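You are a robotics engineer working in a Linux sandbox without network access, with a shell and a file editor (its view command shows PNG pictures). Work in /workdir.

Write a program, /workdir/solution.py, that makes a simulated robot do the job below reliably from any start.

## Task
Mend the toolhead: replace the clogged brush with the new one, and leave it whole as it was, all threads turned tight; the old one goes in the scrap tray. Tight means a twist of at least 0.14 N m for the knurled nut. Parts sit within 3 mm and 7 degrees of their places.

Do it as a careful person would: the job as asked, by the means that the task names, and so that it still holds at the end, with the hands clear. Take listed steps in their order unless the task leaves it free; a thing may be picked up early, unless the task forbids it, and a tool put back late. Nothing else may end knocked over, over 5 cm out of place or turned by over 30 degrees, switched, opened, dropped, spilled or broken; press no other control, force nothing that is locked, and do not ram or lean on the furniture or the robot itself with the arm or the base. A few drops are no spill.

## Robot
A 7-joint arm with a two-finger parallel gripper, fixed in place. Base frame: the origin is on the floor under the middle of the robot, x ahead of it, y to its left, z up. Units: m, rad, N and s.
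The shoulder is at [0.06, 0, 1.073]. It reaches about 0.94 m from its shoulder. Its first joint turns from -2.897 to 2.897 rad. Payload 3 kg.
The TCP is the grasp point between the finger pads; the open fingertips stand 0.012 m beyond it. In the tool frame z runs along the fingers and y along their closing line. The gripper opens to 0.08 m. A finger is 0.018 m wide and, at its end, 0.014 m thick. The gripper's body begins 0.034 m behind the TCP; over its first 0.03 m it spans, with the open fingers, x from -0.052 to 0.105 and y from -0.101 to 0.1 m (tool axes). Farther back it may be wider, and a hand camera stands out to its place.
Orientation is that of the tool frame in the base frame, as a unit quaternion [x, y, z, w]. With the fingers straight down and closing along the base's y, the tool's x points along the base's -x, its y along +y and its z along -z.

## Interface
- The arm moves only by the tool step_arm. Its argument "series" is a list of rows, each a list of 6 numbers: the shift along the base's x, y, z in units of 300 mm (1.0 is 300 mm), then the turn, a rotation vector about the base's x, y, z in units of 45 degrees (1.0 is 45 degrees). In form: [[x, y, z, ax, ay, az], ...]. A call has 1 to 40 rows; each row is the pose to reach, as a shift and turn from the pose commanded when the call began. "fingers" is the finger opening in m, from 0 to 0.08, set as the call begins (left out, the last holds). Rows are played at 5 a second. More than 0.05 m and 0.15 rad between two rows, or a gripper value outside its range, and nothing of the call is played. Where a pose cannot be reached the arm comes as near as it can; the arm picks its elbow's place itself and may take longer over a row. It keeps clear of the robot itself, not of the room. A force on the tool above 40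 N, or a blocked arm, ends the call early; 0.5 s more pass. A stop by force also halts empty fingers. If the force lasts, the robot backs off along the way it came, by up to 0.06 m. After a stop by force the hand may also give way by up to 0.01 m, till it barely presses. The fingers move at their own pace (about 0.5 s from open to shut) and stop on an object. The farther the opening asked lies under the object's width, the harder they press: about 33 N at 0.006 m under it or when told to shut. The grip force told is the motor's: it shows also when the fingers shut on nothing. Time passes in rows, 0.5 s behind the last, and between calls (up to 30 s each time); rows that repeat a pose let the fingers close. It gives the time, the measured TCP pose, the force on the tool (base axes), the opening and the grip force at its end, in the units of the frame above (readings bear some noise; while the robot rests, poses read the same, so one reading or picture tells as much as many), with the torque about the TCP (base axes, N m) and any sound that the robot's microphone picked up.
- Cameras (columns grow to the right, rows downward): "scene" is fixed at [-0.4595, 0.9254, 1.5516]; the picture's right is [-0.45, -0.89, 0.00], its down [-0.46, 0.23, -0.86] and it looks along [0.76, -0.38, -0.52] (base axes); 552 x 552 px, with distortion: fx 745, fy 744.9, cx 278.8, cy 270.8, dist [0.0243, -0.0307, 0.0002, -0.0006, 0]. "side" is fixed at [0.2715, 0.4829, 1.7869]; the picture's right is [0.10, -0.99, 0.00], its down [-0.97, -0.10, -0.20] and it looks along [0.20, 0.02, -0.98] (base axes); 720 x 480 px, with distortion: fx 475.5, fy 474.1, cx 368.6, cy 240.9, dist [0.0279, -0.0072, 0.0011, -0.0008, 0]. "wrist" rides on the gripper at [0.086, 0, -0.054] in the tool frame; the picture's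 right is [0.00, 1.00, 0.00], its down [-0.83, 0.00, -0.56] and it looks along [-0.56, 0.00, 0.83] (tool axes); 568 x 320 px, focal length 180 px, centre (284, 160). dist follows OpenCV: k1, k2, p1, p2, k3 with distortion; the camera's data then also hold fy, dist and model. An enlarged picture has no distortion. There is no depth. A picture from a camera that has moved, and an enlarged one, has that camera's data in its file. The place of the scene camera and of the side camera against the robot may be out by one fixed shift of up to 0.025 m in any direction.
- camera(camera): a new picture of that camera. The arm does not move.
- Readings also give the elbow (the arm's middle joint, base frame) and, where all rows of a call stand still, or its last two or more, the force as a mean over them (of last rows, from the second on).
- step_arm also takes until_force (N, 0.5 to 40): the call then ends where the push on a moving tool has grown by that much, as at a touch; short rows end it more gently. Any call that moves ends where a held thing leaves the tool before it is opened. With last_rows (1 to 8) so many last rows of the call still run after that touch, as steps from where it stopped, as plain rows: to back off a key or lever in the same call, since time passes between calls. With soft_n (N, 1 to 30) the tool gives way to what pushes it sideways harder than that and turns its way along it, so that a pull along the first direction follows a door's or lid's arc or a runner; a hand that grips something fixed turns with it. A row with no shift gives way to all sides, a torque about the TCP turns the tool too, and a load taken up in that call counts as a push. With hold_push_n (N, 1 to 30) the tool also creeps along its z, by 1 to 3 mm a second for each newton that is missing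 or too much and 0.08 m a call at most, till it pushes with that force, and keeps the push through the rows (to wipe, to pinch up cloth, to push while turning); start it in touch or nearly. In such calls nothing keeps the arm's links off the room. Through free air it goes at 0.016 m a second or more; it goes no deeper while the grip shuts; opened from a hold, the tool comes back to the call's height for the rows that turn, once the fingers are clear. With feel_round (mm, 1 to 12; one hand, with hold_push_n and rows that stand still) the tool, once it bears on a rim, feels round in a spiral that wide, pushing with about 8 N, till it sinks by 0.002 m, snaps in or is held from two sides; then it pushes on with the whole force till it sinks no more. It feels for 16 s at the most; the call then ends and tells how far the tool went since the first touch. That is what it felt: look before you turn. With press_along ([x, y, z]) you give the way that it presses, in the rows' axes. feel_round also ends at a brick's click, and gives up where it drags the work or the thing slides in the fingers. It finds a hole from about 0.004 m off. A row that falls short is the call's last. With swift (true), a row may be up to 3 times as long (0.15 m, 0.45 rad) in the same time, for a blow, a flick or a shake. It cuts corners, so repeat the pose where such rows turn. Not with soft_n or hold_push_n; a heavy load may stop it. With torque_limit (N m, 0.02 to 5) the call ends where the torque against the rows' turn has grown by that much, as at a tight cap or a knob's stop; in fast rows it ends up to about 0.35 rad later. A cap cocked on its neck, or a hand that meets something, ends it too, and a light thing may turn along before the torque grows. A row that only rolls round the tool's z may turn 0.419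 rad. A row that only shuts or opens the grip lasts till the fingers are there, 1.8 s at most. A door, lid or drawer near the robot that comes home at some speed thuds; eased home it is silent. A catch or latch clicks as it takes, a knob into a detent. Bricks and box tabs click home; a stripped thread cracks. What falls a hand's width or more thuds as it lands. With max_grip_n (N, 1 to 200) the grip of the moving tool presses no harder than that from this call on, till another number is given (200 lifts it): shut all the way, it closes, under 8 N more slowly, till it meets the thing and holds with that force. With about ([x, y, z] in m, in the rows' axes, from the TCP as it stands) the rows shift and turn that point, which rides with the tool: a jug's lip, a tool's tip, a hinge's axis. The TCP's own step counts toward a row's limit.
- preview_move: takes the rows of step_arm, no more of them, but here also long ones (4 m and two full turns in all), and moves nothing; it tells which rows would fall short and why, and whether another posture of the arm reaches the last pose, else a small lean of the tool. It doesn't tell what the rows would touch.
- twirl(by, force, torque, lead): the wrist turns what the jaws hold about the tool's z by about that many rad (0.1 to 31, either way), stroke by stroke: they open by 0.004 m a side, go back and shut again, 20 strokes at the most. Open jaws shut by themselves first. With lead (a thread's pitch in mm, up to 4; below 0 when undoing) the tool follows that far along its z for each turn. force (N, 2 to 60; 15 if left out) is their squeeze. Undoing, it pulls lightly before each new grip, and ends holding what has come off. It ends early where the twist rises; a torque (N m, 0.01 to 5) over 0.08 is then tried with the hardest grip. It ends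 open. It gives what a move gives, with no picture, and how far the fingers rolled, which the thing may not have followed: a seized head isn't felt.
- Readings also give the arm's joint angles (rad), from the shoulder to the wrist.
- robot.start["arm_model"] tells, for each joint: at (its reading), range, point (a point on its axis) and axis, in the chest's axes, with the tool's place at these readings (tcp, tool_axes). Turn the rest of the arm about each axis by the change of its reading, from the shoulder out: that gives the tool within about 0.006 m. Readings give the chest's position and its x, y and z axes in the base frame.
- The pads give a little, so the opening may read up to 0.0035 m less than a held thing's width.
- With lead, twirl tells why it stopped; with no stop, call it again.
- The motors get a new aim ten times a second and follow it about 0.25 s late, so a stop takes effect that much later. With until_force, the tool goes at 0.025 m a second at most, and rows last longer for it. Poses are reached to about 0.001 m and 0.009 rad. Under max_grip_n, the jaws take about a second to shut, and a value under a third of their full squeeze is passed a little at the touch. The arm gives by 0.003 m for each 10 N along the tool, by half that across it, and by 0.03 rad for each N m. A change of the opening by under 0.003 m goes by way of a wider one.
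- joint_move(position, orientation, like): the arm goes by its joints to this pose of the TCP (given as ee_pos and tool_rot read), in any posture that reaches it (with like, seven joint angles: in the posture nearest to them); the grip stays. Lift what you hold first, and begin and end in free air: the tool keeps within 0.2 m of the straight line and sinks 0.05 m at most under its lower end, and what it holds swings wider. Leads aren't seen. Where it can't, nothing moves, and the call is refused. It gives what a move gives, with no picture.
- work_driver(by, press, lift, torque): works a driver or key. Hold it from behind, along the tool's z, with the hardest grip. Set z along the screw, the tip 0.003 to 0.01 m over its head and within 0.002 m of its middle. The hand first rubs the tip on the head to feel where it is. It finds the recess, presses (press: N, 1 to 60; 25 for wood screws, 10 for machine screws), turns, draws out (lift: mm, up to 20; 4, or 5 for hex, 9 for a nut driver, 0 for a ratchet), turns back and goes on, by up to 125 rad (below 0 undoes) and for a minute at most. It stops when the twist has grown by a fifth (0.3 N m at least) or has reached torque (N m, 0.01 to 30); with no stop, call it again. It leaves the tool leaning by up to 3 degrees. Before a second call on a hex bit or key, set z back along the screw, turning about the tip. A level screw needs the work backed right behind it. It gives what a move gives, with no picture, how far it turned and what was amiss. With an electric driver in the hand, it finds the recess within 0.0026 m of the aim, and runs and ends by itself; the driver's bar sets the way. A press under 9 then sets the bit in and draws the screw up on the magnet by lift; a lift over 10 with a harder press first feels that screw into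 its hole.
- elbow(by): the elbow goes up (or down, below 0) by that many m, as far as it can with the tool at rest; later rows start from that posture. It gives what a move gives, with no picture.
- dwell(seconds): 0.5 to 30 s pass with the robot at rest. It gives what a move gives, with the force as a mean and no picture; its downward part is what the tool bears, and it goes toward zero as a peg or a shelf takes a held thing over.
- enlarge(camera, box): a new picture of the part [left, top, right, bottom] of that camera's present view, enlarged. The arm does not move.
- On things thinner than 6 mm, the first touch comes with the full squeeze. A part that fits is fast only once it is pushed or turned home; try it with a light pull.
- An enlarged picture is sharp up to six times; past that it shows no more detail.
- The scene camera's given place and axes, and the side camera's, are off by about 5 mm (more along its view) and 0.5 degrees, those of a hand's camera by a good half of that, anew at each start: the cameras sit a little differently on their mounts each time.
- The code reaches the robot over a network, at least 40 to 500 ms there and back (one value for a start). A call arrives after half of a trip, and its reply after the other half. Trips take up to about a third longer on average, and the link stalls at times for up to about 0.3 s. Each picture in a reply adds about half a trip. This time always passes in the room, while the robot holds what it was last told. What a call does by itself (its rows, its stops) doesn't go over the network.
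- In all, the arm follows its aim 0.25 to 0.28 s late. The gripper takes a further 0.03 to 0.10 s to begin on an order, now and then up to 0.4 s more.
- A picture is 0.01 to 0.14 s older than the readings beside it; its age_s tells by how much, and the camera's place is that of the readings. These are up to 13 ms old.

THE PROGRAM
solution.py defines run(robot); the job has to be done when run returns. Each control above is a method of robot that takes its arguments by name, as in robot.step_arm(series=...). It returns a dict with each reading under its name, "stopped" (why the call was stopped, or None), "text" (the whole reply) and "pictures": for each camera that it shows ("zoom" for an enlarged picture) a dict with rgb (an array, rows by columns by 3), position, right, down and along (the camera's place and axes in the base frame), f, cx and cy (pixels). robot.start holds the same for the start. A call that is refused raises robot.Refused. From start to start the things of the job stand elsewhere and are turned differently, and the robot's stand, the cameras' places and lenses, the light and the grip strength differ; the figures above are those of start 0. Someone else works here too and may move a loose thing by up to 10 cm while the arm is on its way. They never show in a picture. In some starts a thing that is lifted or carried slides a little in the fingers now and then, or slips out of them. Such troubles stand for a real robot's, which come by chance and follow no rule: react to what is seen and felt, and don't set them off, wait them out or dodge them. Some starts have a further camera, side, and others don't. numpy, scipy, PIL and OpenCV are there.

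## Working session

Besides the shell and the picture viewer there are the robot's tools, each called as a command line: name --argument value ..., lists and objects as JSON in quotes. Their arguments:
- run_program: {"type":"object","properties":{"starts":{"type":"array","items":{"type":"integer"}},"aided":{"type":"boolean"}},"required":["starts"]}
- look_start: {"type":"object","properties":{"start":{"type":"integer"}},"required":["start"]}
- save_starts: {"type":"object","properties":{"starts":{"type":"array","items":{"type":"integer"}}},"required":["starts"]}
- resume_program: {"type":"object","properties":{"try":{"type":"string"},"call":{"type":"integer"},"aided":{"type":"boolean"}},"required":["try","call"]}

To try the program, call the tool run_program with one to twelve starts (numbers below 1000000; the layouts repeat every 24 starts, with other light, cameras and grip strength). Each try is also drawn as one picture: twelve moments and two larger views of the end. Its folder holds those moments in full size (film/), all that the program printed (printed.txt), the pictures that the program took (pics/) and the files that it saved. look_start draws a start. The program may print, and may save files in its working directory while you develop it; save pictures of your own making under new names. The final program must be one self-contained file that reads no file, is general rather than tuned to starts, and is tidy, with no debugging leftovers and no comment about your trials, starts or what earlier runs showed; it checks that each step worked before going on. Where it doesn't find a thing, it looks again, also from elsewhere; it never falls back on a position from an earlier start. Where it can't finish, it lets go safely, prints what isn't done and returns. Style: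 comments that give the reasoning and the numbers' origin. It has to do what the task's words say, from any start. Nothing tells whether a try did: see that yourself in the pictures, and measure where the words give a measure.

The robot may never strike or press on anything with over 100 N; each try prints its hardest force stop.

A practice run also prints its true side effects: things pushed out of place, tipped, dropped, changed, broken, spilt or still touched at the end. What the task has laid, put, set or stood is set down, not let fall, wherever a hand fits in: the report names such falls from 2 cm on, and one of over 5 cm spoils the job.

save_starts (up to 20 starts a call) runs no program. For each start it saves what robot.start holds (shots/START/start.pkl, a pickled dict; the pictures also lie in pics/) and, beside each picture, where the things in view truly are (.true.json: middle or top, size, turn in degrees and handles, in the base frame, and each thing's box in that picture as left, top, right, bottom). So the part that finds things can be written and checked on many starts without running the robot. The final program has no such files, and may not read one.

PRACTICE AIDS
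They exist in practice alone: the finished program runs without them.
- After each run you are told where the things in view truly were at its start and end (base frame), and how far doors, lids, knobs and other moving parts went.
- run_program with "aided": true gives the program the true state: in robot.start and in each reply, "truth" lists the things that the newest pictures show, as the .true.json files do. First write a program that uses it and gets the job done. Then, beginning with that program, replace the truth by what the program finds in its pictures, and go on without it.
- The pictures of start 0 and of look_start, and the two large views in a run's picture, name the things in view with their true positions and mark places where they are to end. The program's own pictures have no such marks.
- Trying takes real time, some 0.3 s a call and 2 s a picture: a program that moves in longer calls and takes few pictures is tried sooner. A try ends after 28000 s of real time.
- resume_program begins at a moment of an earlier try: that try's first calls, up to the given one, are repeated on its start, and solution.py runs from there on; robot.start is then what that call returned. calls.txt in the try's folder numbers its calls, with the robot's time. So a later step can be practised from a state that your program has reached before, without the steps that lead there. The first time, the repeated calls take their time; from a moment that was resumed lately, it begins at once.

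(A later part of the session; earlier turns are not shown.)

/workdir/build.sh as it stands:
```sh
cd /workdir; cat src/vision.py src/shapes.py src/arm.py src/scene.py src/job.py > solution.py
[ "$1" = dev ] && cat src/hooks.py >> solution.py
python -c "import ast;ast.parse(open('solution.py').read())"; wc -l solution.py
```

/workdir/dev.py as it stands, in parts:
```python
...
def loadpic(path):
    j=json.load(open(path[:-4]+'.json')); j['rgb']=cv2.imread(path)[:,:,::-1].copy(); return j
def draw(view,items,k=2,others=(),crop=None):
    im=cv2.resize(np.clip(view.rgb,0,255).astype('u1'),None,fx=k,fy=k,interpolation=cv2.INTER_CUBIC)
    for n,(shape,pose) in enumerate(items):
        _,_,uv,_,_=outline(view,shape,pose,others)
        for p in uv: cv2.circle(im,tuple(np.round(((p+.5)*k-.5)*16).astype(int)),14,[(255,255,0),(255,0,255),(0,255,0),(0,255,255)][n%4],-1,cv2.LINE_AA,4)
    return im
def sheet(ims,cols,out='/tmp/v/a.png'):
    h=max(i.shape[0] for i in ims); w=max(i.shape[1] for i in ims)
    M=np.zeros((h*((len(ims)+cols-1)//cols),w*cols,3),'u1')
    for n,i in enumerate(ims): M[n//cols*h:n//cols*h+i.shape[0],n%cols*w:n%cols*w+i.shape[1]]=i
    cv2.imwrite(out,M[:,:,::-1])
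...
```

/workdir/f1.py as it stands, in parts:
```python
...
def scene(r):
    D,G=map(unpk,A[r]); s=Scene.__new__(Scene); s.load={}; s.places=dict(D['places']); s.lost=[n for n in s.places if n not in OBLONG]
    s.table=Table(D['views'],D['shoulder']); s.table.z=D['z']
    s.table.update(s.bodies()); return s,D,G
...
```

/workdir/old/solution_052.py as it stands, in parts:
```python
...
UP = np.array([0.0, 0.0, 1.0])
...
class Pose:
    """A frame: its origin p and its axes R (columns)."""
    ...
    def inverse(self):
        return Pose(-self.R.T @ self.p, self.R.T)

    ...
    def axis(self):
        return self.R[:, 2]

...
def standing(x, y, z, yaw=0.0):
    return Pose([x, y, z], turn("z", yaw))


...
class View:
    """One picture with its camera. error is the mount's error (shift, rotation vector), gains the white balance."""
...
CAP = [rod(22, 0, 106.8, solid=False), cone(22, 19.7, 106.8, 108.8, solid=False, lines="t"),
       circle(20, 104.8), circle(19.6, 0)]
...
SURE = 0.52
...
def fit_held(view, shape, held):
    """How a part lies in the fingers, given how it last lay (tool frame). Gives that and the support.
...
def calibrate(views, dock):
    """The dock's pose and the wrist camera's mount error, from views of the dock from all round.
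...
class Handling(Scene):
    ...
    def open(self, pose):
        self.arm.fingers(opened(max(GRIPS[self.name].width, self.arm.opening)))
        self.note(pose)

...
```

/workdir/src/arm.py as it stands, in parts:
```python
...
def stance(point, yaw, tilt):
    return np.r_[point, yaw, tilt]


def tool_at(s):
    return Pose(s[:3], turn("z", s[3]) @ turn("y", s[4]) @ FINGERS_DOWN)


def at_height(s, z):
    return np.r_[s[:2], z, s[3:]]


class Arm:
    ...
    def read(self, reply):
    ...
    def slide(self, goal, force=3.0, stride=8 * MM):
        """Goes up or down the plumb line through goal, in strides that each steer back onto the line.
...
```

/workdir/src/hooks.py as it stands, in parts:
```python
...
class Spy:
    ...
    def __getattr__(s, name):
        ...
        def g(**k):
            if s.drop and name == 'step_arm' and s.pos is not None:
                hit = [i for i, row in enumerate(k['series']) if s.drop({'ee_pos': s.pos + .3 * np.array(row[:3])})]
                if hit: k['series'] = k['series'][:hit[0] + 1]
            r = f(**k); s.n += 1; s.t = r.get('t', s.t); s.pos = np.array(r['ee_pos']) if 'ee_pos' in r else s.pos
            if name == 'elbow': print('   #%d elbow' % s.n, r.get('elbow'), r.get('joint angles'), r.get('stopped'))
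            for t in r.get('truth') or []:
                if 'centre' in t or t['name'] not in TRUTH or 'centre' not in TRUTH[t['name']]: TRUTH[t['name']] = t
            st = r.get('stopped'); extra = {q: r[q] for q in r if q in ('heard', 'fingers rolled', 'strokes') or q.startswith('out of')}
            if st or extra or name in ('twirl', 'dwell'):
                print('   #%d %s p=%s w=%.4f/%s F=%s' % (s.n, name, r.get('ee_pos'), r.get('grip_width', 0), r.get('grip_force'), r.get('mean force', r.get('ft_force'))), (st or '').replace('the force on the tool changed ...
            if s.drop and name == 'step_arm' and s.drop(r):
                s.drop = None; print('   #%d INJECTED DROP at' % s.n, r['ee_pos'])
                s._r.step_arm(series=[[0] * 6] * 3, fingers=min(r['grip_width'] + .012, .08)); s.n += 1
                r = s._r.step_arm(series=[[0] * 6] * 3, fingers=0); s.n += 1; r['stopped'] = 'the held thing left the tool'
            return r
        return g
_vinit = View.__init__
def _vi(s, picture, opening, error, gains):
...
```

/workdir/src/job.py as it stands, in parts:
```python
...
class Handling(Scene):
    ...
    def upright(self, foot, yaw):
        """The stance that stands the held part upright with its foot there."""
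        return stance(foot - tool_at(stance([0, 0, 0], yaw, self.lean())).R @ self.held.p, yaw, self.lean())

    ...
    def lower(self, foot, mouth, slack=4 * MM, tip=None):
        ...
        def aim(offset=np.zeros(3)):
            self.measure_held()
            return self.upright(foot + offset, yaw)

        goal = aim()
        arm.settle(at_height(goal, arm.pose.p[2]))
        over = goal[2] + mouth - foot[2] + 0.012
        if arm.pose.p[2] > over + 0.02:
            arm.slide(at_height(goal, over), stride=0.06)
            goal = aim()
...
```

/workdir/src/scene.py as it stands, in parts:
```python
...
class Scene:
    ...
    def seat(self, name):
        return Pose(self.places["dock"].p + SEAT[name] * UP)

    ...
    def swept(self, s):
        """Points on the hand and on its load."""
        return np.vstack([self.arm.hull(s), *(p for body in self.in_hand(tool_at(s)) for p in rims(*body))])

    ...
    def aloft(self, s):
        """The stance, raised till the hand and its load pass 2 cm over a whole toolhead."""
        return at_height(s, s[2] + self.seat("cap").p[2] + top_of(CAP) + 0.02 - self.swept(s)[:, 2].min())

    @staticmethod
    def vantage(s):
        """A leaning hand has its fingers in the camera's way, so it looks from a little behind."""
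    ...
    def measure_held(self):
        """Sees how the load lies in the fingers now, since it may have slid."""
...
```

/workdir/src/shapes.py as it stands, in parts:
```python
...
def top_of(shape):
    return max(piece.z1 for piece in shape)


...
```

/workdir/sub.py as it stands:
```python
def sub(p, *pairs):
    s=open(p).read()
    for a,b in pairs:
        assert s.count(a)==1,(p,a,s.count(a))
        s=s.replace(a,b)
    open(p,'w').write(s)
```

View /tmp/v/a.png

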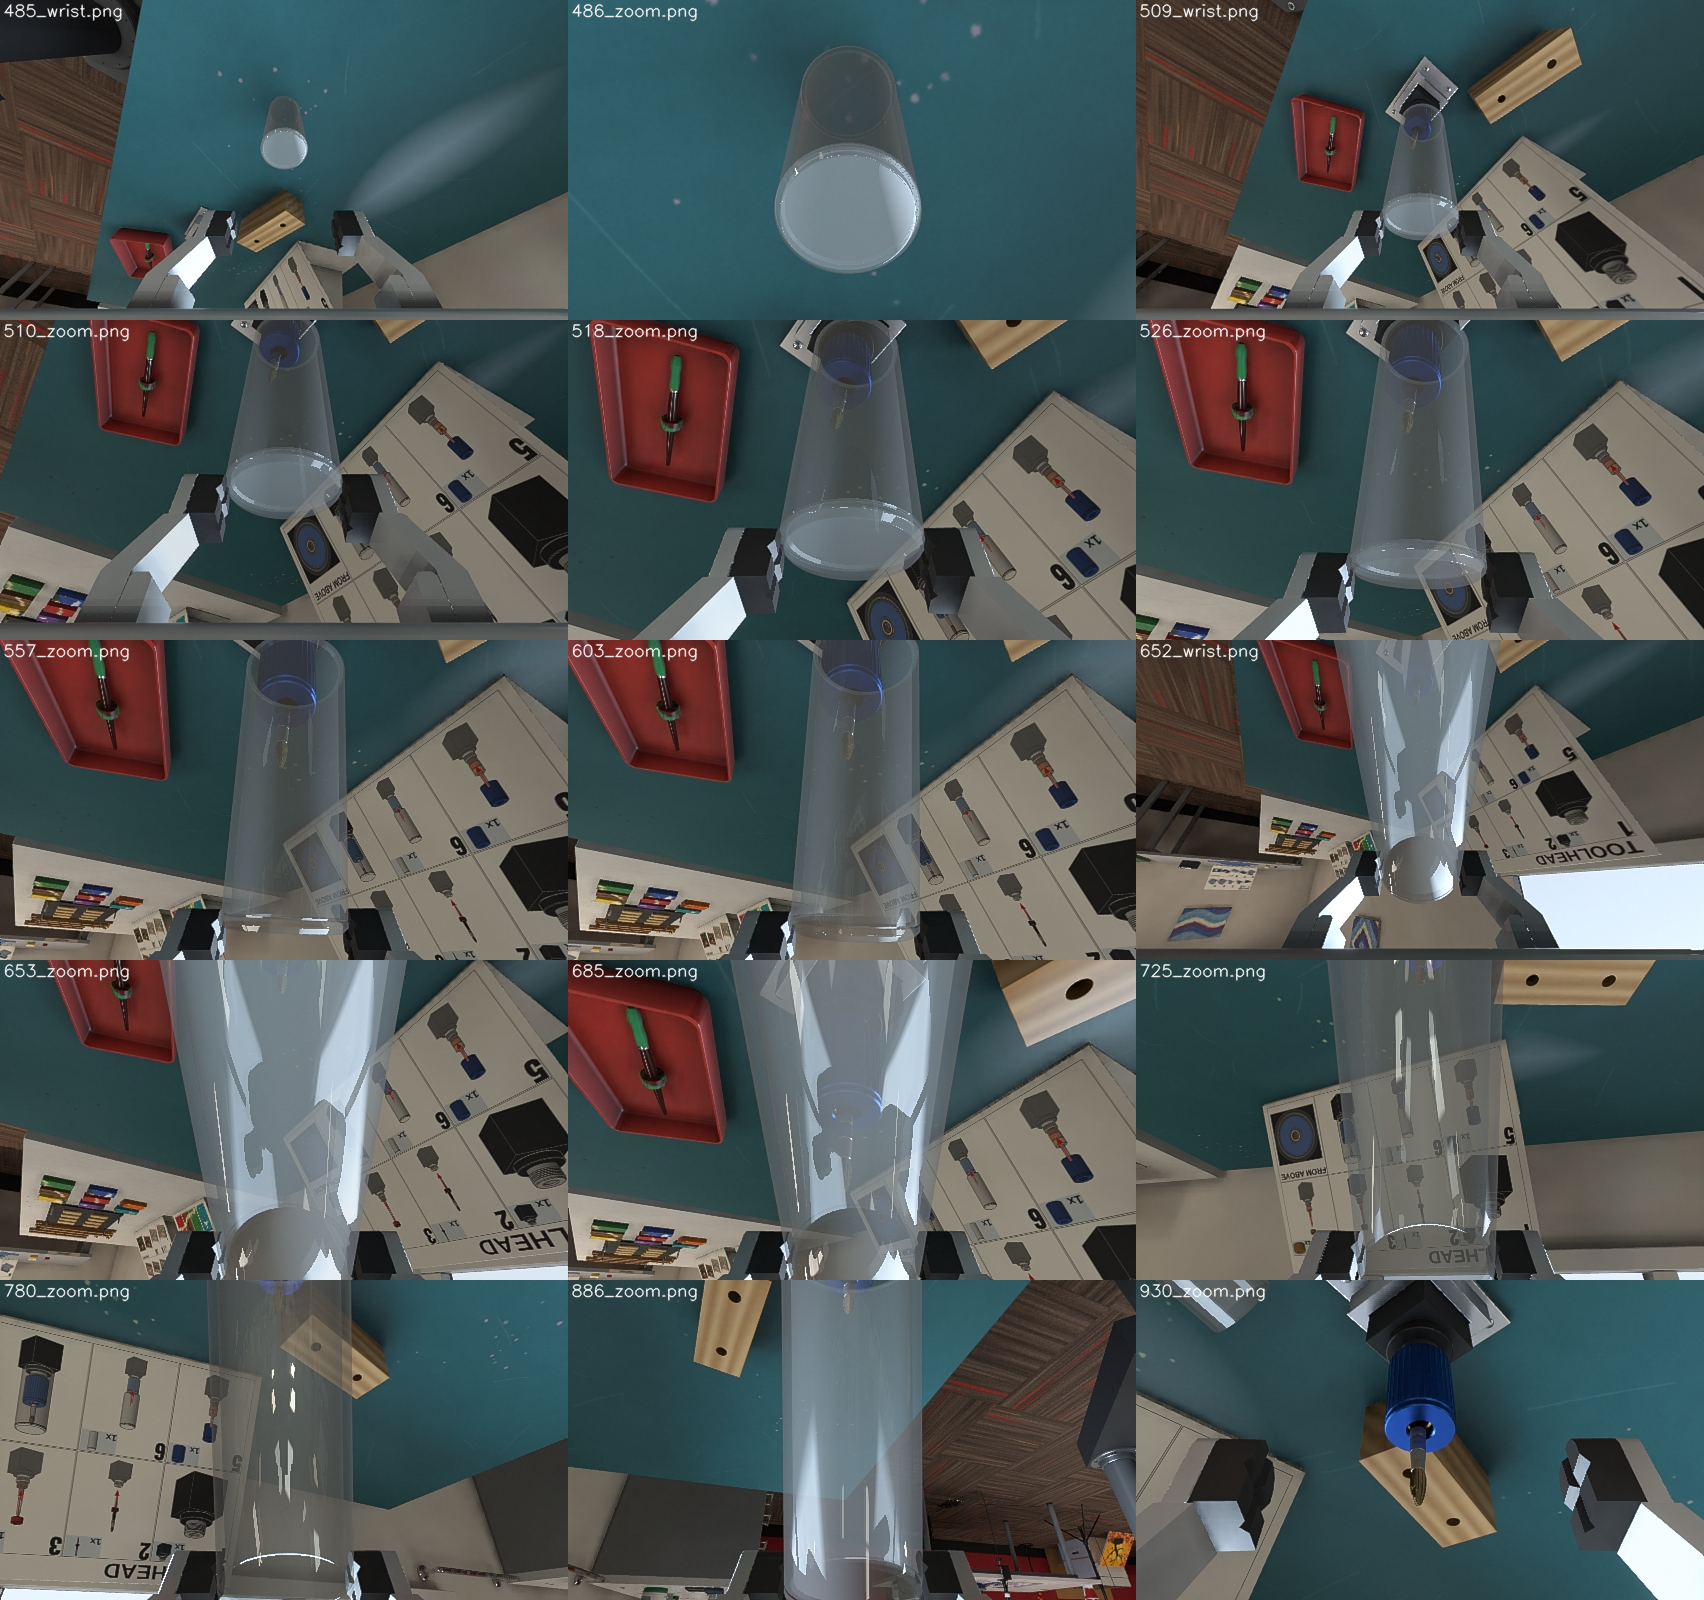

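```bash
cd /workdir && cat dev.py && cat reheld.py && ls runs/052_start243/pics | grep png | sort -n | head -20 | tr '\n' ' ' && cat runs/052_start243/pics/510_zoom.json
```

```text
import pickle,sys,numpy as np,cv2,json
sys.path.insert(0,'/workdir/src')
from vision import *
np.set_printoptions(precision=4, suppress=True, linewidth=200)
def data(s): return pickle.load(open(f'/workdir/runs/017_start{s}/data.pkl','rb'))
def loadpic(path):
    j=json.load(open(path[:-4]+'.json')); j['rgb']=cv2.imread(path)[:,:,::-1].copy(); return j
def draw(view,items,k=2,others=(),crop=None):
    im=cv2.resize(np.clip(view.rgb,0,255).astype('u1'),None,fx=k,fy=k,interpolation=cv2.INTER_CUBIC)
    for n,(shape,pose) in enumerate(items):
        _,_,uv,_,_=outline(view,shape,pose,others)
        for p in uv: cv2.circle(im,tuple(np.round(((p+.5)*k-.5)*16).astype(int)),14,[(255,255,0),(255,0,255),(0,255,0),(0,255,255)][n%4],-1,cv2.LINE_AA,4)
    return im
def sheet(ims,cols,out='/tmp/v/a.png'):
    h=max(i.shape[0] for i in ims); w=max(i.shape[1] for i in ims)
    M=np.zeros((h*((len(ims)+cols-1)//cols),w*cols,3),'u1')
    for n,i in enumerate(ims): M[n//cols*h:n//cols*h+i.shape[0],n%cols*w:n%cols*w+i.shape[1]]=i
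    cv2.imwrite(out,M[:,:,::-1])
exec(open('/workdir/src/shapes.py').read())
def unpk(o):
    if isinstance(o,tuple) and o and isinstance(o[0],str):
        if o[0]=='view':
            v=View(o[1],o[2],np.zeros(6),1); v.camera=Pose(o[3],o[4]); v.no=o[5]; return v
        if o[0]=='pose': return Pose(o[1],o[2])
        if o[0]=='piece': p=rod(1,0,1); p.__dict__.update(o[1]); return p
    if isinstance(o,list): return [unpk(x) for x in o]
    if isinstance(o,dict): return {k:unpk(v) for k,v in o.items()}
    return o
def log(run): return pickle.load(open(f'/workdir/runs/{run}/log.pkl','rb'))
from dev import *
import glob,sys
NAMES = {'cap':'storage cap','nut':'knurled nut','old brush':'clogged brush','new brush':'new brush','rings':'rubber buffer'}
which=sys.argv[1]; ims=[]; rows=[]
for f in sorted(sum([glob.glob('runs/%s*'%r) for r in sys.argv[2].split(',')],[])):
    prev=None
    for kind,name,d,T in log(f[5:]):
        if kind=='measure' and name==which: prev=None
        if kind=='held' and name==which:
            v,shape,held,(P0,sup0)=unpk(d)
            if name!='new brush': shape=SHAPES[name]
            if prev is not None and v.no-prev[0]<12: held=prev[1]
            P,sup=fit_held(v,shape,held); prev=(v.no,P)
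            t=T[NAMES[name]]; W=v.tool*P; mid=top_of(SHAPES[name])/2 if name!='rings' else .006
            e=(W.out([0,0,mid])-t['centre'])*1e3; sw=lambda h: np.arctan2(h.axis[0],-h.axis[2])
            tl=np.degrees(np.arccos(W.axis[2])); rows.append(np.r_[e,tl-t['tilt'],sup])
            if np.abs(e).max()>2.5 or abs(tl-t['tilt'])>1.5 or sup<.5:
                print(f[5:],v.no,'sup %.2f'%sup,'d',((P.p-held.p)*1e3).round(1),'sw %.3f'%(sw(P)-sw(held)),'err',e.round(1),'tilt %.1f/%d'%(tl,t['tilt']),'tool tilt %.0f'%np.degrees(sw(held)))
                im=draw(v,[(shape,W)],k=2)[:,268:868]; cv2.putText(im,f[9:]+' %d'%v.no,(5,20),0,.7,(255,255,255),2); ims.append(im)
rows=np.array(rows); print(len(rows),rows.mean(0),rows.std(0))
if ims: sheet(ims[:6],3)
000_scene.png 000_side.png 000_wrist.png 004_wrist.png 006_wrist.png 009_wrist.png 012_zoom.png 014_zoom.png 017_zoom.png 019_zoom.png 022_zoom.png 024_zoom.png 025_wrist.png 028_wrist.png 029_zoom.png 054_wrist.png 055_zoom.png 060_zoom.png 069_zoom.png 073_wrist.png {"position": [0.3891, 0.4845, 1.0545], "right": [0.1029, 0.9947, -0.0056], "down": [0.8268, -0.0824, 0.5564], "along": [0.5529, -0.0619, -0.8309], "f": 272.5, "cx": 283.2, "cy": 77.7, "age_s": 0.141}
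```

```bash
cd /workdir && cat > /tmp/c1.py <<'E'
import sys; sys.path.insert(0,'/workdir')
from dev import *
exec(open('/workdir/src/arm.py').read())
d='/workdir/runs/052_start243/pics/'
V=lambda n,o,e=np.zeros(6): View(loadpic(d+n+'.png'),o,e,1)
dock,err,fit=calibrate([V('%03d_zoom'%n,.08) for n in (12,14,17,19,22,24)],standing(.474,.474,.74,np.radians(45)))
print(dock.p,err,fit)
if fit<.7:
    dock,err,fit=calibrate([V('%03d_zoom'%n,.08) for n in (12,14,17,19,22,24)],standing(.474,.474,.74,np.radians(-45))); print(dock.p,err,fit)
held=Pose([0,0,.078],tool_at(stance([0,0,0],0,0)).R.T)
ims=[]
sw=lambda h: np.arctan2(h.axis[0],-h.axis[2])
for n in (510,518,526,532,539,545,552,557,563,570,575,581,586,593,598,603,653,673,679,685,725,780):
    v=V('%03d_zoom'%n,.043,err)
    fits=[fit_held(v,CAP,held)]
    if fits[0][1]<SURE: fits+=[fit_held(v,CAP,held*Pose(-s*UP)) for s in (.018,.036)]
    h,f=max(fits,key=lambda x:x[1])
    if f>.75*SURE: held=h
    W=v.tool*held
    print(n,np.round([x[1] for x in fits],2),'tcp in cap',(held.inverse().p*1e3).round(1),'lean %.2f'%sw(held),'tcp',v.tool.p,'tooltilt %.2f'%np.arccos(-v.tool.axis[2]),'foot',((W.p-dock.p)*1e3).round(1),'tilt %.2f'%np.arccos(W.axis[2]))
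    im=draw(v,[(CAP,W)],k=1); cv2.putText(im,str(n),(5,20),0,.7,(255,255,255),2); ims.append(im)
sheet(ims[:4]+ims[7:8]+ims[15:17]+ims[19:21],3)
E
python /tmp/c1.py
```

```text
[0.474 0.474 0.74 ] [0. 0. 0. 0. 0. 0.] 0.0
[0.4743 0.4746 0.7395] [ 0.0003  0.0018 -0.001   0.0063 -0.0023  0.0019] 0.9769430260103567
510 [0.33 0.35 0.71] tcp in cap [ -0.2  -0.3 115.8] lean -0.12 tcp [0.4742 0.4754 0.9999] tooltilt 0.01 foot [-14.6   3.5 145.5] tilt 0.13
518 [0.76] tcp in cap [ -1.8   0.1 116. ] lean -0.19 tcp [0.476  0.4757 0.9802] tooltilt 0.00 foot [-17.9   5.8 126.4] tilt 0.19
526 [0.75] tcp in cap [ -2.9  -0.2 115.7] lean -0.40 tcp [0.4756 0.474  0.9794] tooltilt 0.19 foot [-20.    5.4 126.3] tilt 0.22
532 [0.83] tcp in cap [ -4.2   0.2 115.6] lean -0.43 tcp [0.4731 0.4772 0.9795] tooltilt 0.18 foot [-24.4   9.1 126.9] tilt 0.25
539 [0.78] tcp in cap [ -5.    0.3 115.4] lean -0.51 tcp [0.4671 0.4726 0.9797] tooltilt 0.36 foot [-19.2   3.3 125.4] tilt 0.16
545 [0.8] tcp in cap [ -5.4   0.3 115.3] lean -0.53 tcp [0.469  0.4769 0.9794] tooltilt 0.35 foot [-19.4   8.5 125.5] tilt 0.18
552 [0.81] tcp in cap [ -6.    0.3 114.9] lean -0.60 tcp [0.4618 0.4736 0.9786] tooltilt 0.49 foot [-18.2   4.  124.3] tilt 0.11
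557 [0.78] tcp in cap [ -7.3   0.4 114.4] lean -0.69 tcp [0.4684 0.4713 0.979 ] tooltilt 0.50 foot [-20.3   3.4 126. ] tilt 0.20
563 [0.81] tcp in cap [ -7.1   0.3 114.2] lean -0.71 tcp [0.4659 0.4792 0.9779] tooltilt 0.50 foot [-24.7  11.6 125.3] tilt 0.22
570 [0.82] tcp in cap [ -7.2   0.4 114.2] lean -0.71 tcp [0.4645 0.4733 0.978 ] tooltilt 0.49 foot [-27.5   5.4 125.6] tilt 0.23
575 [0.75] tcp in cap [ -7.2   0.4 114. ] lean -0.73 tcp [0.4698 0.4775 0.9793] tooltilt 0.48 foot [-24.8  10.7 127.6] tilt 0.25
581 [0.75] tcp in cap [ -7.4   0.4 114. ] lean -0.73 tcp [0.4626 0.4793 0.9778] tooltilt 0.49 foot [-30.8  11.9 126. ] tilt 0.24
586 [0.78] tcp in cap [ -7.6   0.4 113.9] lean -0.75 tcp [0.4676 0.4733 0.9777] tooltilt 0.49 foot [-27.1   6.  126.1] tilt 0.26
593 [0.76] tcp in cap [ -7.6   0.4 113.9] lean -0.75 tcp [0.4665 0.4809 0.9772] tooltilt 0.50 foot [-27.7  14.  125.5] tilt 0.25
598 [0.79] tcp in cap [ -7.5   0.4 113.9] lean -0.76 tcp [0.4603 0.4763 0.9774] tooltilt 0.50 foot [-35.3   8.2 126. ] tilt 0.26
603 [0.76] tcp in cap [ -7.5   0.3 113.9] lean -0.76 tcp [0.4702 0.4764 0.9779] tooltilt 0.49 foot [-26.6   9.2 126.7] tilt 0.27
653 [0.48 0.5  0.24] tcp in cap [ -4.7  -0.3 120.2] lean -1.04 tcp [0.465  0.478  1.0445] tooltilt 0.50 foot [-67.   15.1 200.1] tilt 0.55
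673 [0.38 0.34 0.33] tcp in cap [ -4.7  -0.3 120.2] lean -1.04 tcp [0.4642 0.478  0.9244] tooltilt 0.49 foot [-68.1  15.   80.1] tilt 0.55
679 [0.41 0.33 0.33] tcp in cap [ -4.8  -0.5 120.2] lean -1.04 tcp [0.4655 0.4788 0.9235] tooltilt 0.49 foot [-66.6  15.5  79.2] tilt 0.55
685 [0.37 0.32 0.27] tcp in cap [ -4.8  -0.5 120.2] lean -1.04 tcp [0.4638 0.4791 0.9236] tooltilt 0.50 foot [-67.8  16.2  79. ] tilt 0.55
725 [0.46 0.61 0.24] tcp in cap [ -1.5  -1.1 130.4] lean -1.47 tcp [0.4654 0.472  1.0445] tooltilt 0.50 foot [-101.1  -57.1  230.5] tilt 0.98
780 [0.53] tcp in cap [  0.9  -2.8 131.6] lean -1.45 tcp [0.4694 0.4663 1.0451] tooltilt 0.49 foot [ -43.8 -109.3  230.8] tilt 0.96
```

View /tmp/v/a.png

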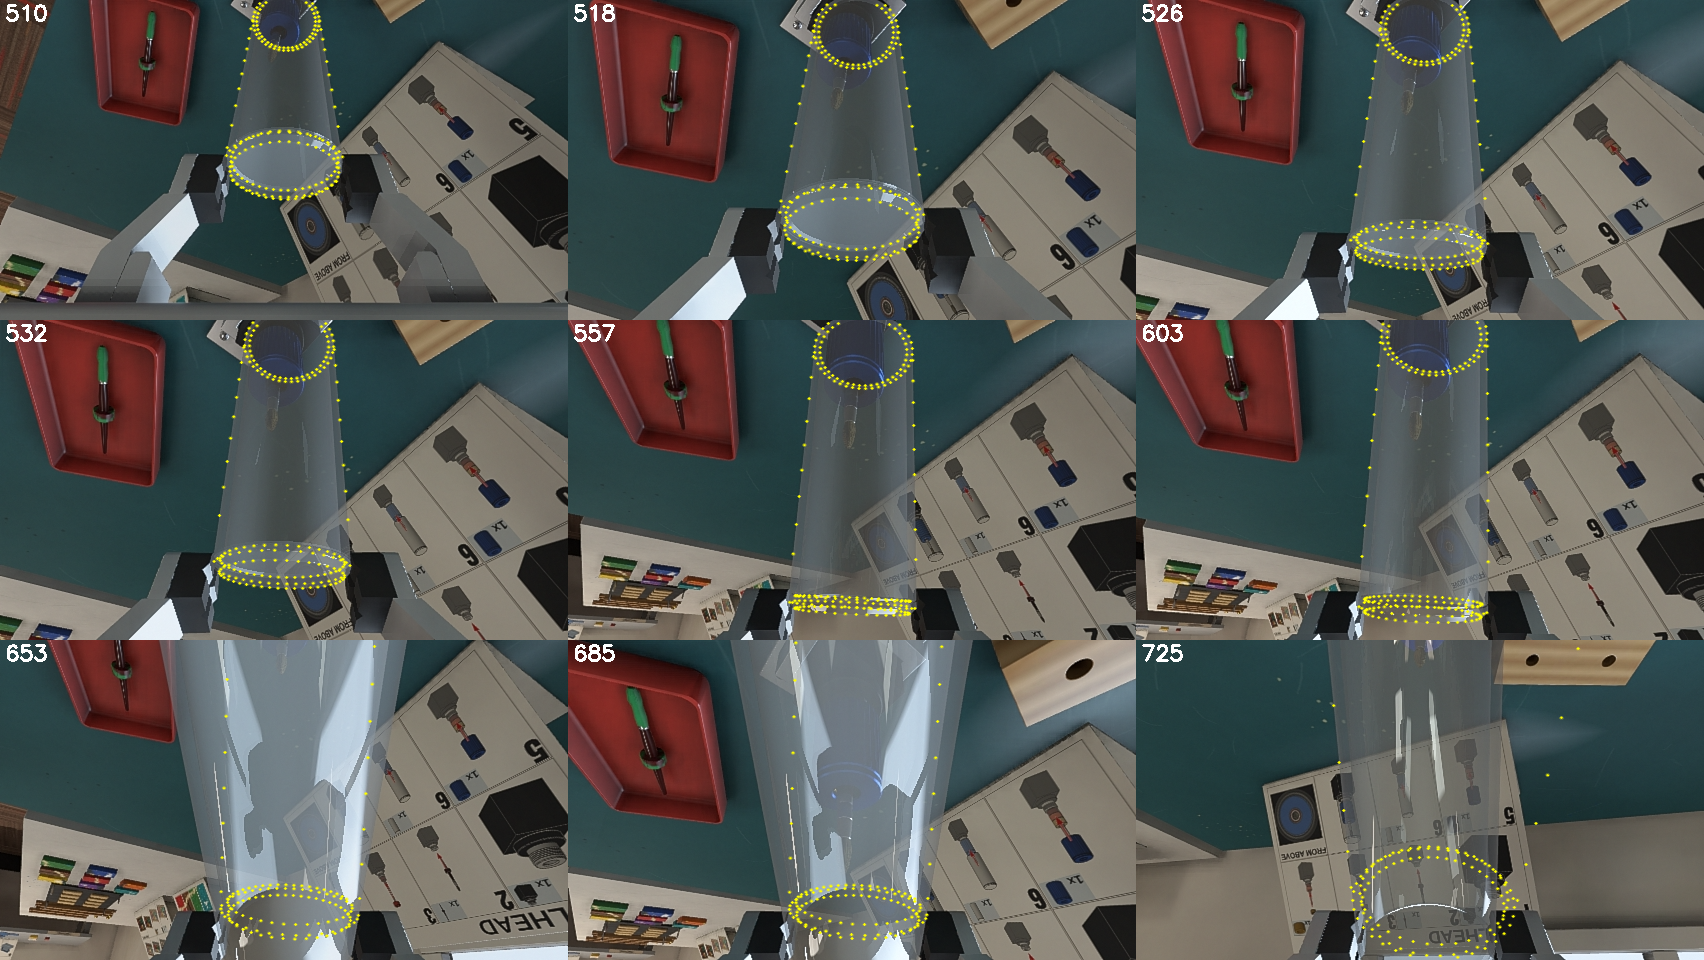

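```bash
cd /workdir && cat > /tmp/e1.py <<'E'
from sub import sub
sub('src/scene.py',('''        """The stance, raised till the hand and its load pass 2 cm over a whole toolhead."""
        return at_height(s, s[2] + self.seat("cap").p[2] + top_of(CAP) + 0.02 - self.swept(s)[:, 2].min())
''','''        """The stance, raised till the hand and its load pass 2 cm over a whole toolhead."""
        # The cap can slide 4 cm before it leaves the fingers, and has to clear the brush's tip even then.
        room = 0.04 if self.name == "cap" else 0.02
        return at_height(s, s[2] + self.seat("cap").p[2] + top_of(CAP) + room - self.swept(s)[:, 2].min())
'''))
sub('src/job.py',('''            self.measure_held()
            return self.upright(foot + offset, yaw)
''','''            self.measure_held()
            # No bore leaves 12 mm of play, so a part that far off hangs beside its post and has to get over that.
            hangs = (arm.pose * self.held).p
            if hangs[2] < mouth and np.hypot(*(hangs - foot)[:2]) > 0.012:
                arm.slide(at_height(arm.stance, arm.pose.p[2] + mouth + 0.015 - hangs[2]), force=6, stride=0.025)
                self.measure_held()
            return self.upright(foot + offset, yaw)
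'''))
sub('src/hooks.py',('''    return r
Handling.grip_at = grip_at
''','''    if name == 'cap' and _slid(): r[:3] += SLID[STATE['key']][1] * pose.axis
    return r
Handling.grip_at = grip_at
SLID = {243: ('take cap', .037, 1), 237: ('take cap', .037, 1), 238: ('take cap', .036, 1), 239: ('take cap', .034, 1), 
        241: ('take cap', .037, 0), 242: ('take cap', .028, 0), 244: ('take cap', .033, 0), 246: ('cap_off', .036, 0)}
def _slid():
    k = SLID.get(STATE['key']); return k and STATE['steps'][-1] == k[0] and STATE['count'][k[0]] == 1
_hold = Handling.hold
def hold(s, parts):
    if 'cap' in parts and _slid(): s.held = s.held * Pose(SLID[STATE['key']][1] * UP); print('   INJECTED SLIDE')
    _hold(s, parts)
Handling.hold = hold
_aloft = Scene.aloft
def aloft(s, x):
    r = _aloft(s, x)
    if s.name == 'cap' and SLID.get(STATE['key'], [0])[-1] and STATE['count'].get('cap_on', 0) <= 1: r[2] -= .02
    return r
Scene.aloft = aloft
'''))
E
PYTHONPATH=. python /tmp/e1.py && bash build.sh dev; cd runs/052_start245; grep -n dwell calls.txt | tr '\n' ' '; grep -n elbow calls.txt;  ls pics | grep png | sort -n | tr '\n' ' '
```

```text
2257 solution.py
34:34 88.4 s dwell 71:71 164.7 s dwell 84:84 202.9 s dwell 96:96 238.4 s dwell 110:110 277.6 s dwell 120:120 311.3 s dwell 329:329 671.0 s dwell 474:474 1008.0 s dwell 306:306 636.3 s elbow
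336:336 683.7 s elbow
000_scene.png 000_side.png 000_wrist.png 004_wrist.png 006_wrist.png 009_wrist.png 012_zoom.png 014_zoom.png 017_zoom.png 020_zoom.png 022_zoom.png 025_zoom.png 026_wrist.png 031_wrist.png 032_zoom.png 055_wrist.png 056_zoom.png 062_zoom.png 071_zoom.png 075_wrist.png 076_zoom.png 157_wrist.png 158_zoom.png 165_zoom.png 175_zoom.png 178_wrist.png 179_zoom.png 200_wrist.png 202_zoom.png 203_zoom.png 209_zoom.png 230_zoom.png 234_wrist.png 235_zoom.png 254_zoom.png 257_wrist.png 258_zoom.png 259_zoom.png 277_zoom.png 280_wrist.png 281_zoom.png 302_wrist.png 303_zoom.png 310_zoom.png 326_zoom.png 329_wrist.png 330_zoom.png 351_wrist.png 353_wrist.png 354_zoom.png 383_wrist.png 385_wrist.png 387_zoom.png 391_zoom.png 394_wrist.png 395_zoom.png 422_wrist.png 423_zoom.png 448_zoom.png 450_wrist.png 451_zoom.png 474_zoom.png 476_zoom.png 479_wrist.png 480_zoom.png 501_wrist.png 502_zoom.png 529_zoom.png 533_wrist.png 534_zoom.png 535_zoom.png 
```

run_program --starts '[243,237,238,239,241,242,244,246]' --aided true

```text
start 243: the program ran to its end; ended at 1368 s after 746 calls; force stops 0; side effects: none; picture: runs/053_start243/film.png
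truly, at the start (base frame, m): new brush middle [0.47, 0.591, 0.806], turned -57.0 degrees; knurled nut middle [0.474, 0.474, 0.834], turned -45.0 degrees; storage cap middle [0.474, 0.474, 0.849], turned -45.0 degrees; clogged brush middle [0.474, 0.474, 0.832], turned -45.0 degrees; scrap tray top [0.544, 0.29, 0.744], turned -23.0 degrees
truly, at the end (base frame, m): new brush middle [0.475, 0.473, 0.832], turned -62.0 degrees; knurled nut middle [0.474, 0.474, 0.834], turned -41.0 degrees; storage cap middle [0.474, 0.474, 0.849], turned 25.0 degrees; clogged brush middle [0.539, 0.289, 0.752], turned 82.0 degrees; scrap tray top [0.544, 0.29, 0.744], turned -23.0 degrees; scrap tray middle [0.544, 0.29, 0.755], turned -23.0 degrees; toolhead body middle [0.474, 0.474, 0.783], turned -45.0 degrees; brush block middle [0.452, 0.621, 0.766], turned -56.0 degrees
END | Trouble: the buffer is not where it was put | Trouble: a part slipped from the fingers | Trouble: the cap stops on the brush's tip, so its closed end is down | Trouble: the cap is not where it was put | The toolhead is mended, and the old brush is in the tray.

start 237: the program ran to its end; ended at 897 s after 390 calls; force stops 0; side effects: none; picture: runs/053_start237/film.png
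truly, at the start (base frame, m): new brush middle [0.456, 0.651, 0.806], turned -35.0 degrees; knurled nut middle [0.474, 0.544, 0.834], turned -45.0 degrees; storage cap middle [0.474, 0.544, 0.849], turned -45.0 degrees; clogged brush middle [0.474, 0.544, 0.832], turned -45.0 degrees; scrap tray top [0.697, 0.371, 0.744], turned -33.0 degrees
truly, at the end (base frame, m): new brush middle [0.474, 0.546, 0.832], turned -36.0 degrees; knurled nut middle [0.474, 0.545, 0.834], turned -5.0 degrees; storage cap middle [0.474, 0.545, 0.849], turned -65.0 degrees; clogged brush middle [0.695, 0.375, 0.752], turned 45.0 degrees; scrap tray top [0.698, 0.372, 0.744], turned -33.0 degrees; scrap tray middle [0.698, 0.372, 0.755], turned -33.0 degrees; toolhead body middle [0.474, 0.545, 0.783], turned -45.0 degrees; leaflet middle [0.768, 0.68, 0.873], turned -24.0 degrees; brush block middle [0.428, 0.672, 0.766], turned -34.0 degrees
END | The toolhead is mended, and the old brush is in the tray.

start 238: the program ran to its end; ended at 803 s after 426 calls; force stops 0; side effects: none; picture: runs/053_start238/film.png
truly, at the start (base frame, m): new brush middle [0.314, 0.578, 0.806], turned -11.0 degrees; knurled nut middle [0.438, 0.509, 0.834], turned -45.0 degrees; storage cap middle [0.438, 0.509, 0.849], turned -45.0 degrees; clogged brush middle [0.438, 0.509, 0.832], turned -45.0 degrees; scrap tray top [0.66, 0.311, 0.744], turned -34.0 degrees; scrap tray middle [0.66, 0.311, 0.755], turned -34.0 degrees; toolhead body middle [0.438, 0.509, 0.783], turned -45.0 degrees
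truly, at the end (base frame, m): new brush middle [0.439, 0.508, 0.832], turned -37.0 degrees; knurled nut middle [0.438, 0.509, 0.834], turned -5.0 degrees; storage cap middle [0.438, 0.509, 0.849], turned -55.0 degrees; clogged brush middle [0.656, 0.312, 0.752], turned 84.0 degrees; scrap tray top [0.661, 0.311, 0.744], turned -34.0 degrees; scrap tray middle [0.661, 0.311, 0.755], turned -34.0 degrees; toolhead body middle [0.438, 0.509, 0.783], turned -45.0 degrees; leaflet middle [0.588, 0.677, 0.873], turned -47.0 degrees
END | The toolhead is mended, and the old brush is in the tray.

start 239: the program ran to its end; ended at 784 s after 427 calls; force stops 0; side effects: none; picture: runs/053_start239/film.png
truly, at the start (base frame, m): new brush middle [0.297, 0.706, 0.806], turned -46.0 degrees; knurled nut middle [0.438, 0.651, 0.834], turned -45.0 degrees; storage cap middle [0.438, 0.651, 0.849], turned -45.0 degrees; clogged brush middle [0.438, 0.651, 0.832], turned -45.0 degrees; scrap tray top [0.653, 0.494, 0.744], turned -33.0 degrees
truly, at the end (base frame, m): new brush middle [0.439, 0.649, 0.832], turned -60.0 degrees; knurled nut middle [0.438, 0.65, 0.834], turned 0.0 degrees; storage cap middle [0.438, 0.65, 0.849], turned -66.0 degrees; clogged brush middle [0.655, 0.502, 0.752], turned 62.0 degrees; scrap tray top [0.655, 0.496, 0.744], turned -33.0 degrees; scrap tray middle [0.655, 0.496, 0.755], turned -33.0 degrees; toolhead body middle [0.438, 0.65, 0.783], turned -45.0 degrees
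END | The toolhead is mended, and the old brush is in the tray.

start 241: the program ran to its end; ended at 745 s after 399 calls; force stops 0; side effects: none; picture: runs/053_start241/film.png
truly, at the start (base frame, m): new brush middle [0.297, 0.768, 0.806], turned -56.0 degrees; knurled nut middle [0.474, 0.615, 0.834], turned -45.0 degrees; storage cap middle [0.474, 0.615, 0.849], turned -45.0 degrees; clogged brush middle [0.474, 0.615, 0.832], turned -45.0 degrees; scrap tray top [0.695, 0.425, 0.744], turned -37.0 degrees
truly, at the end (base frame, m): new brush middle [0.474, 0.613, 0.832], turned -67.0 degrees; knurled nut middle [0.474, 0.615, 0.834], turned -5.0 degrees; storage cap middle [0.474, 0.615, 0.849], turned -75.0 degrees; clogged brush middle [0.693, 0.428, 0.752], turned 76.0 degrees; scrap tray top [0.695, 0.425, 0.744], turned -37.0 degrees; scrap tray middle [0.695, 0.425, 0.755], turned -37.0 degrees; toolhead body middle [0.474, 0.615, 0.783], turned -45.0 degrees
END | The toolhead is mended, and the old brush is in the tray.

start 242: the program ran to its end; ended at 842 s after 397 calls; force stops 0; side effects: none; picture: runs/053_start242/film.png
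truly, at the start (base frame, m): new brush middle [0.406, 0.696, 0.806], turned -13.0 degrees; knurled nut middle [0.438, 0.509, 0.834], turned -45.0 degrees; storage cap middle [0.438, 0.509, 0.849], turned -45.0 degrees; clogged brush middle [0.438, 0.509, 0.832], turned -45.0 degrees; scrap tray top [0.559, 0.382, 0.744], turned -18.0 degrees
truly, at the end (base frame, m): new brush middle [0.438, 0.508, 0.832], turned -24.0 degrees; knurled nut middle [0.438, 0.509, 0.834], turned -28.0 degrees; storage cap middle [0.438, 0.509, 0.849], turned -67.0 degrees; clogged brush middle [0.555, 0.38, 0.752], turned 109.0 degrees; scrap tray top [0.56, 0.378, 0.744], turned -19.0 degrees; scrap tray middle [0.56, 0.378, 0.755], turned -19.0 degrees; toolhead body middle [0.438, 0.509, 0.783], turned -45.0 degrees; brush block middle [0.372, 0.705, 0.766], turned -13.0 degrees
END | The toolhead is mended, and the old brush is in the tray.

start 244: the program ran to its end; ended at 769 s after 417 calls; force stops 0; side effects: none; picture: runs/053_start244/film.png
truly, at the start (base frame, m): new brush middle [0.453, 0.61, 0.806], turned -50.0 degrees; knurled nut middle [0.58, 0.58, 0.834], turned -45.0 degrees; storage cap middle [0.58, 0.58, 0.849], turned -45.0 degrees; clogged brush middle [0.58, 0.58, 0.832], turned -45.0 degrees; scrap tray top [0.776, 0.434, 0.744], turned -17.0 degrees; brush block middle [0.43, 0.637, 0.766], turned -50.0 degrees
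truly, at the end (base frame, m): new brush middle [0.579, 0.579, 0.832], turned -21.0 degrees; knurled nut middle [0.58, 0.579, 0.834], turned -9.0 degrees; storage cap middle [0.58, 0.579, 0.849], turned -25.0 degrees; clogged brush middle [0.776, 0.433, 0.752], turned 86.0 degrees; scrap tray top [0.776, 0.434, 0.744], turned -17.0 degrees; scrap tray middle [0.776, 0.434, 0.755], turned -17.0 degrees; toolhead body middle [0.58, 0.579, 0.783], turned -45.0 degrees; brush block middle [0.43, 0.637, 0.766], turned -50.0 degrees
END | The toolhead is mended, and the old brush is in the tray.

start 246: the program ran to its end; ended at 822 s after 414 calls; force stops 0; side effects: none; picture: runs/053_start246/film.png
truly, at the start (base frame, m): new brush middle [0.396, 0.672, 0.806], turned -34.0 degrees; knurled nut middle [0.544, 0.615, 0.834], turned -45.0 degrees; storage cap middle [0.544, 0.615, 0.849], turned -45.0 degrees; clogged brush middle [0.544, 0.615, 0.832], turned -45.0 degrees; scrap tray top [0.62, 0.39, 0.744], turned -57.0 degrees; brush block middle [0.366, 0.691, 0.766], turned -34.0 degrees; toolhead body middle [0.544, 0.615, 0.783], turned -45.0 degrees
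truly, at the end (base frame, m): new brush middle [0.545, 0.614, 0.832], turned -29.0 degrees; knurled nut middle [0.544, 0.615, 0.834], turned -28.0 degrees; storage cap middle [0.544, 0.615, 0.849], turned -34.0 degrees; clogged brush middle [0.62, 0.394, 0.752], turned 40.0 degrees; scrap tray top [0.62, 0.39, 0.744], turned -57.0 degrees; scrap tray middle [0.62, 0.39, 0.755], turned -57.0 degrees; toolhead body middle [0.544, 0.615, 0.783], turned -45.0 degrees; brush block middle [0.367, 0.691, 0.766], turned -34.0 degrees
END | The toolhead is mended, and the old brush is in the tray.
```

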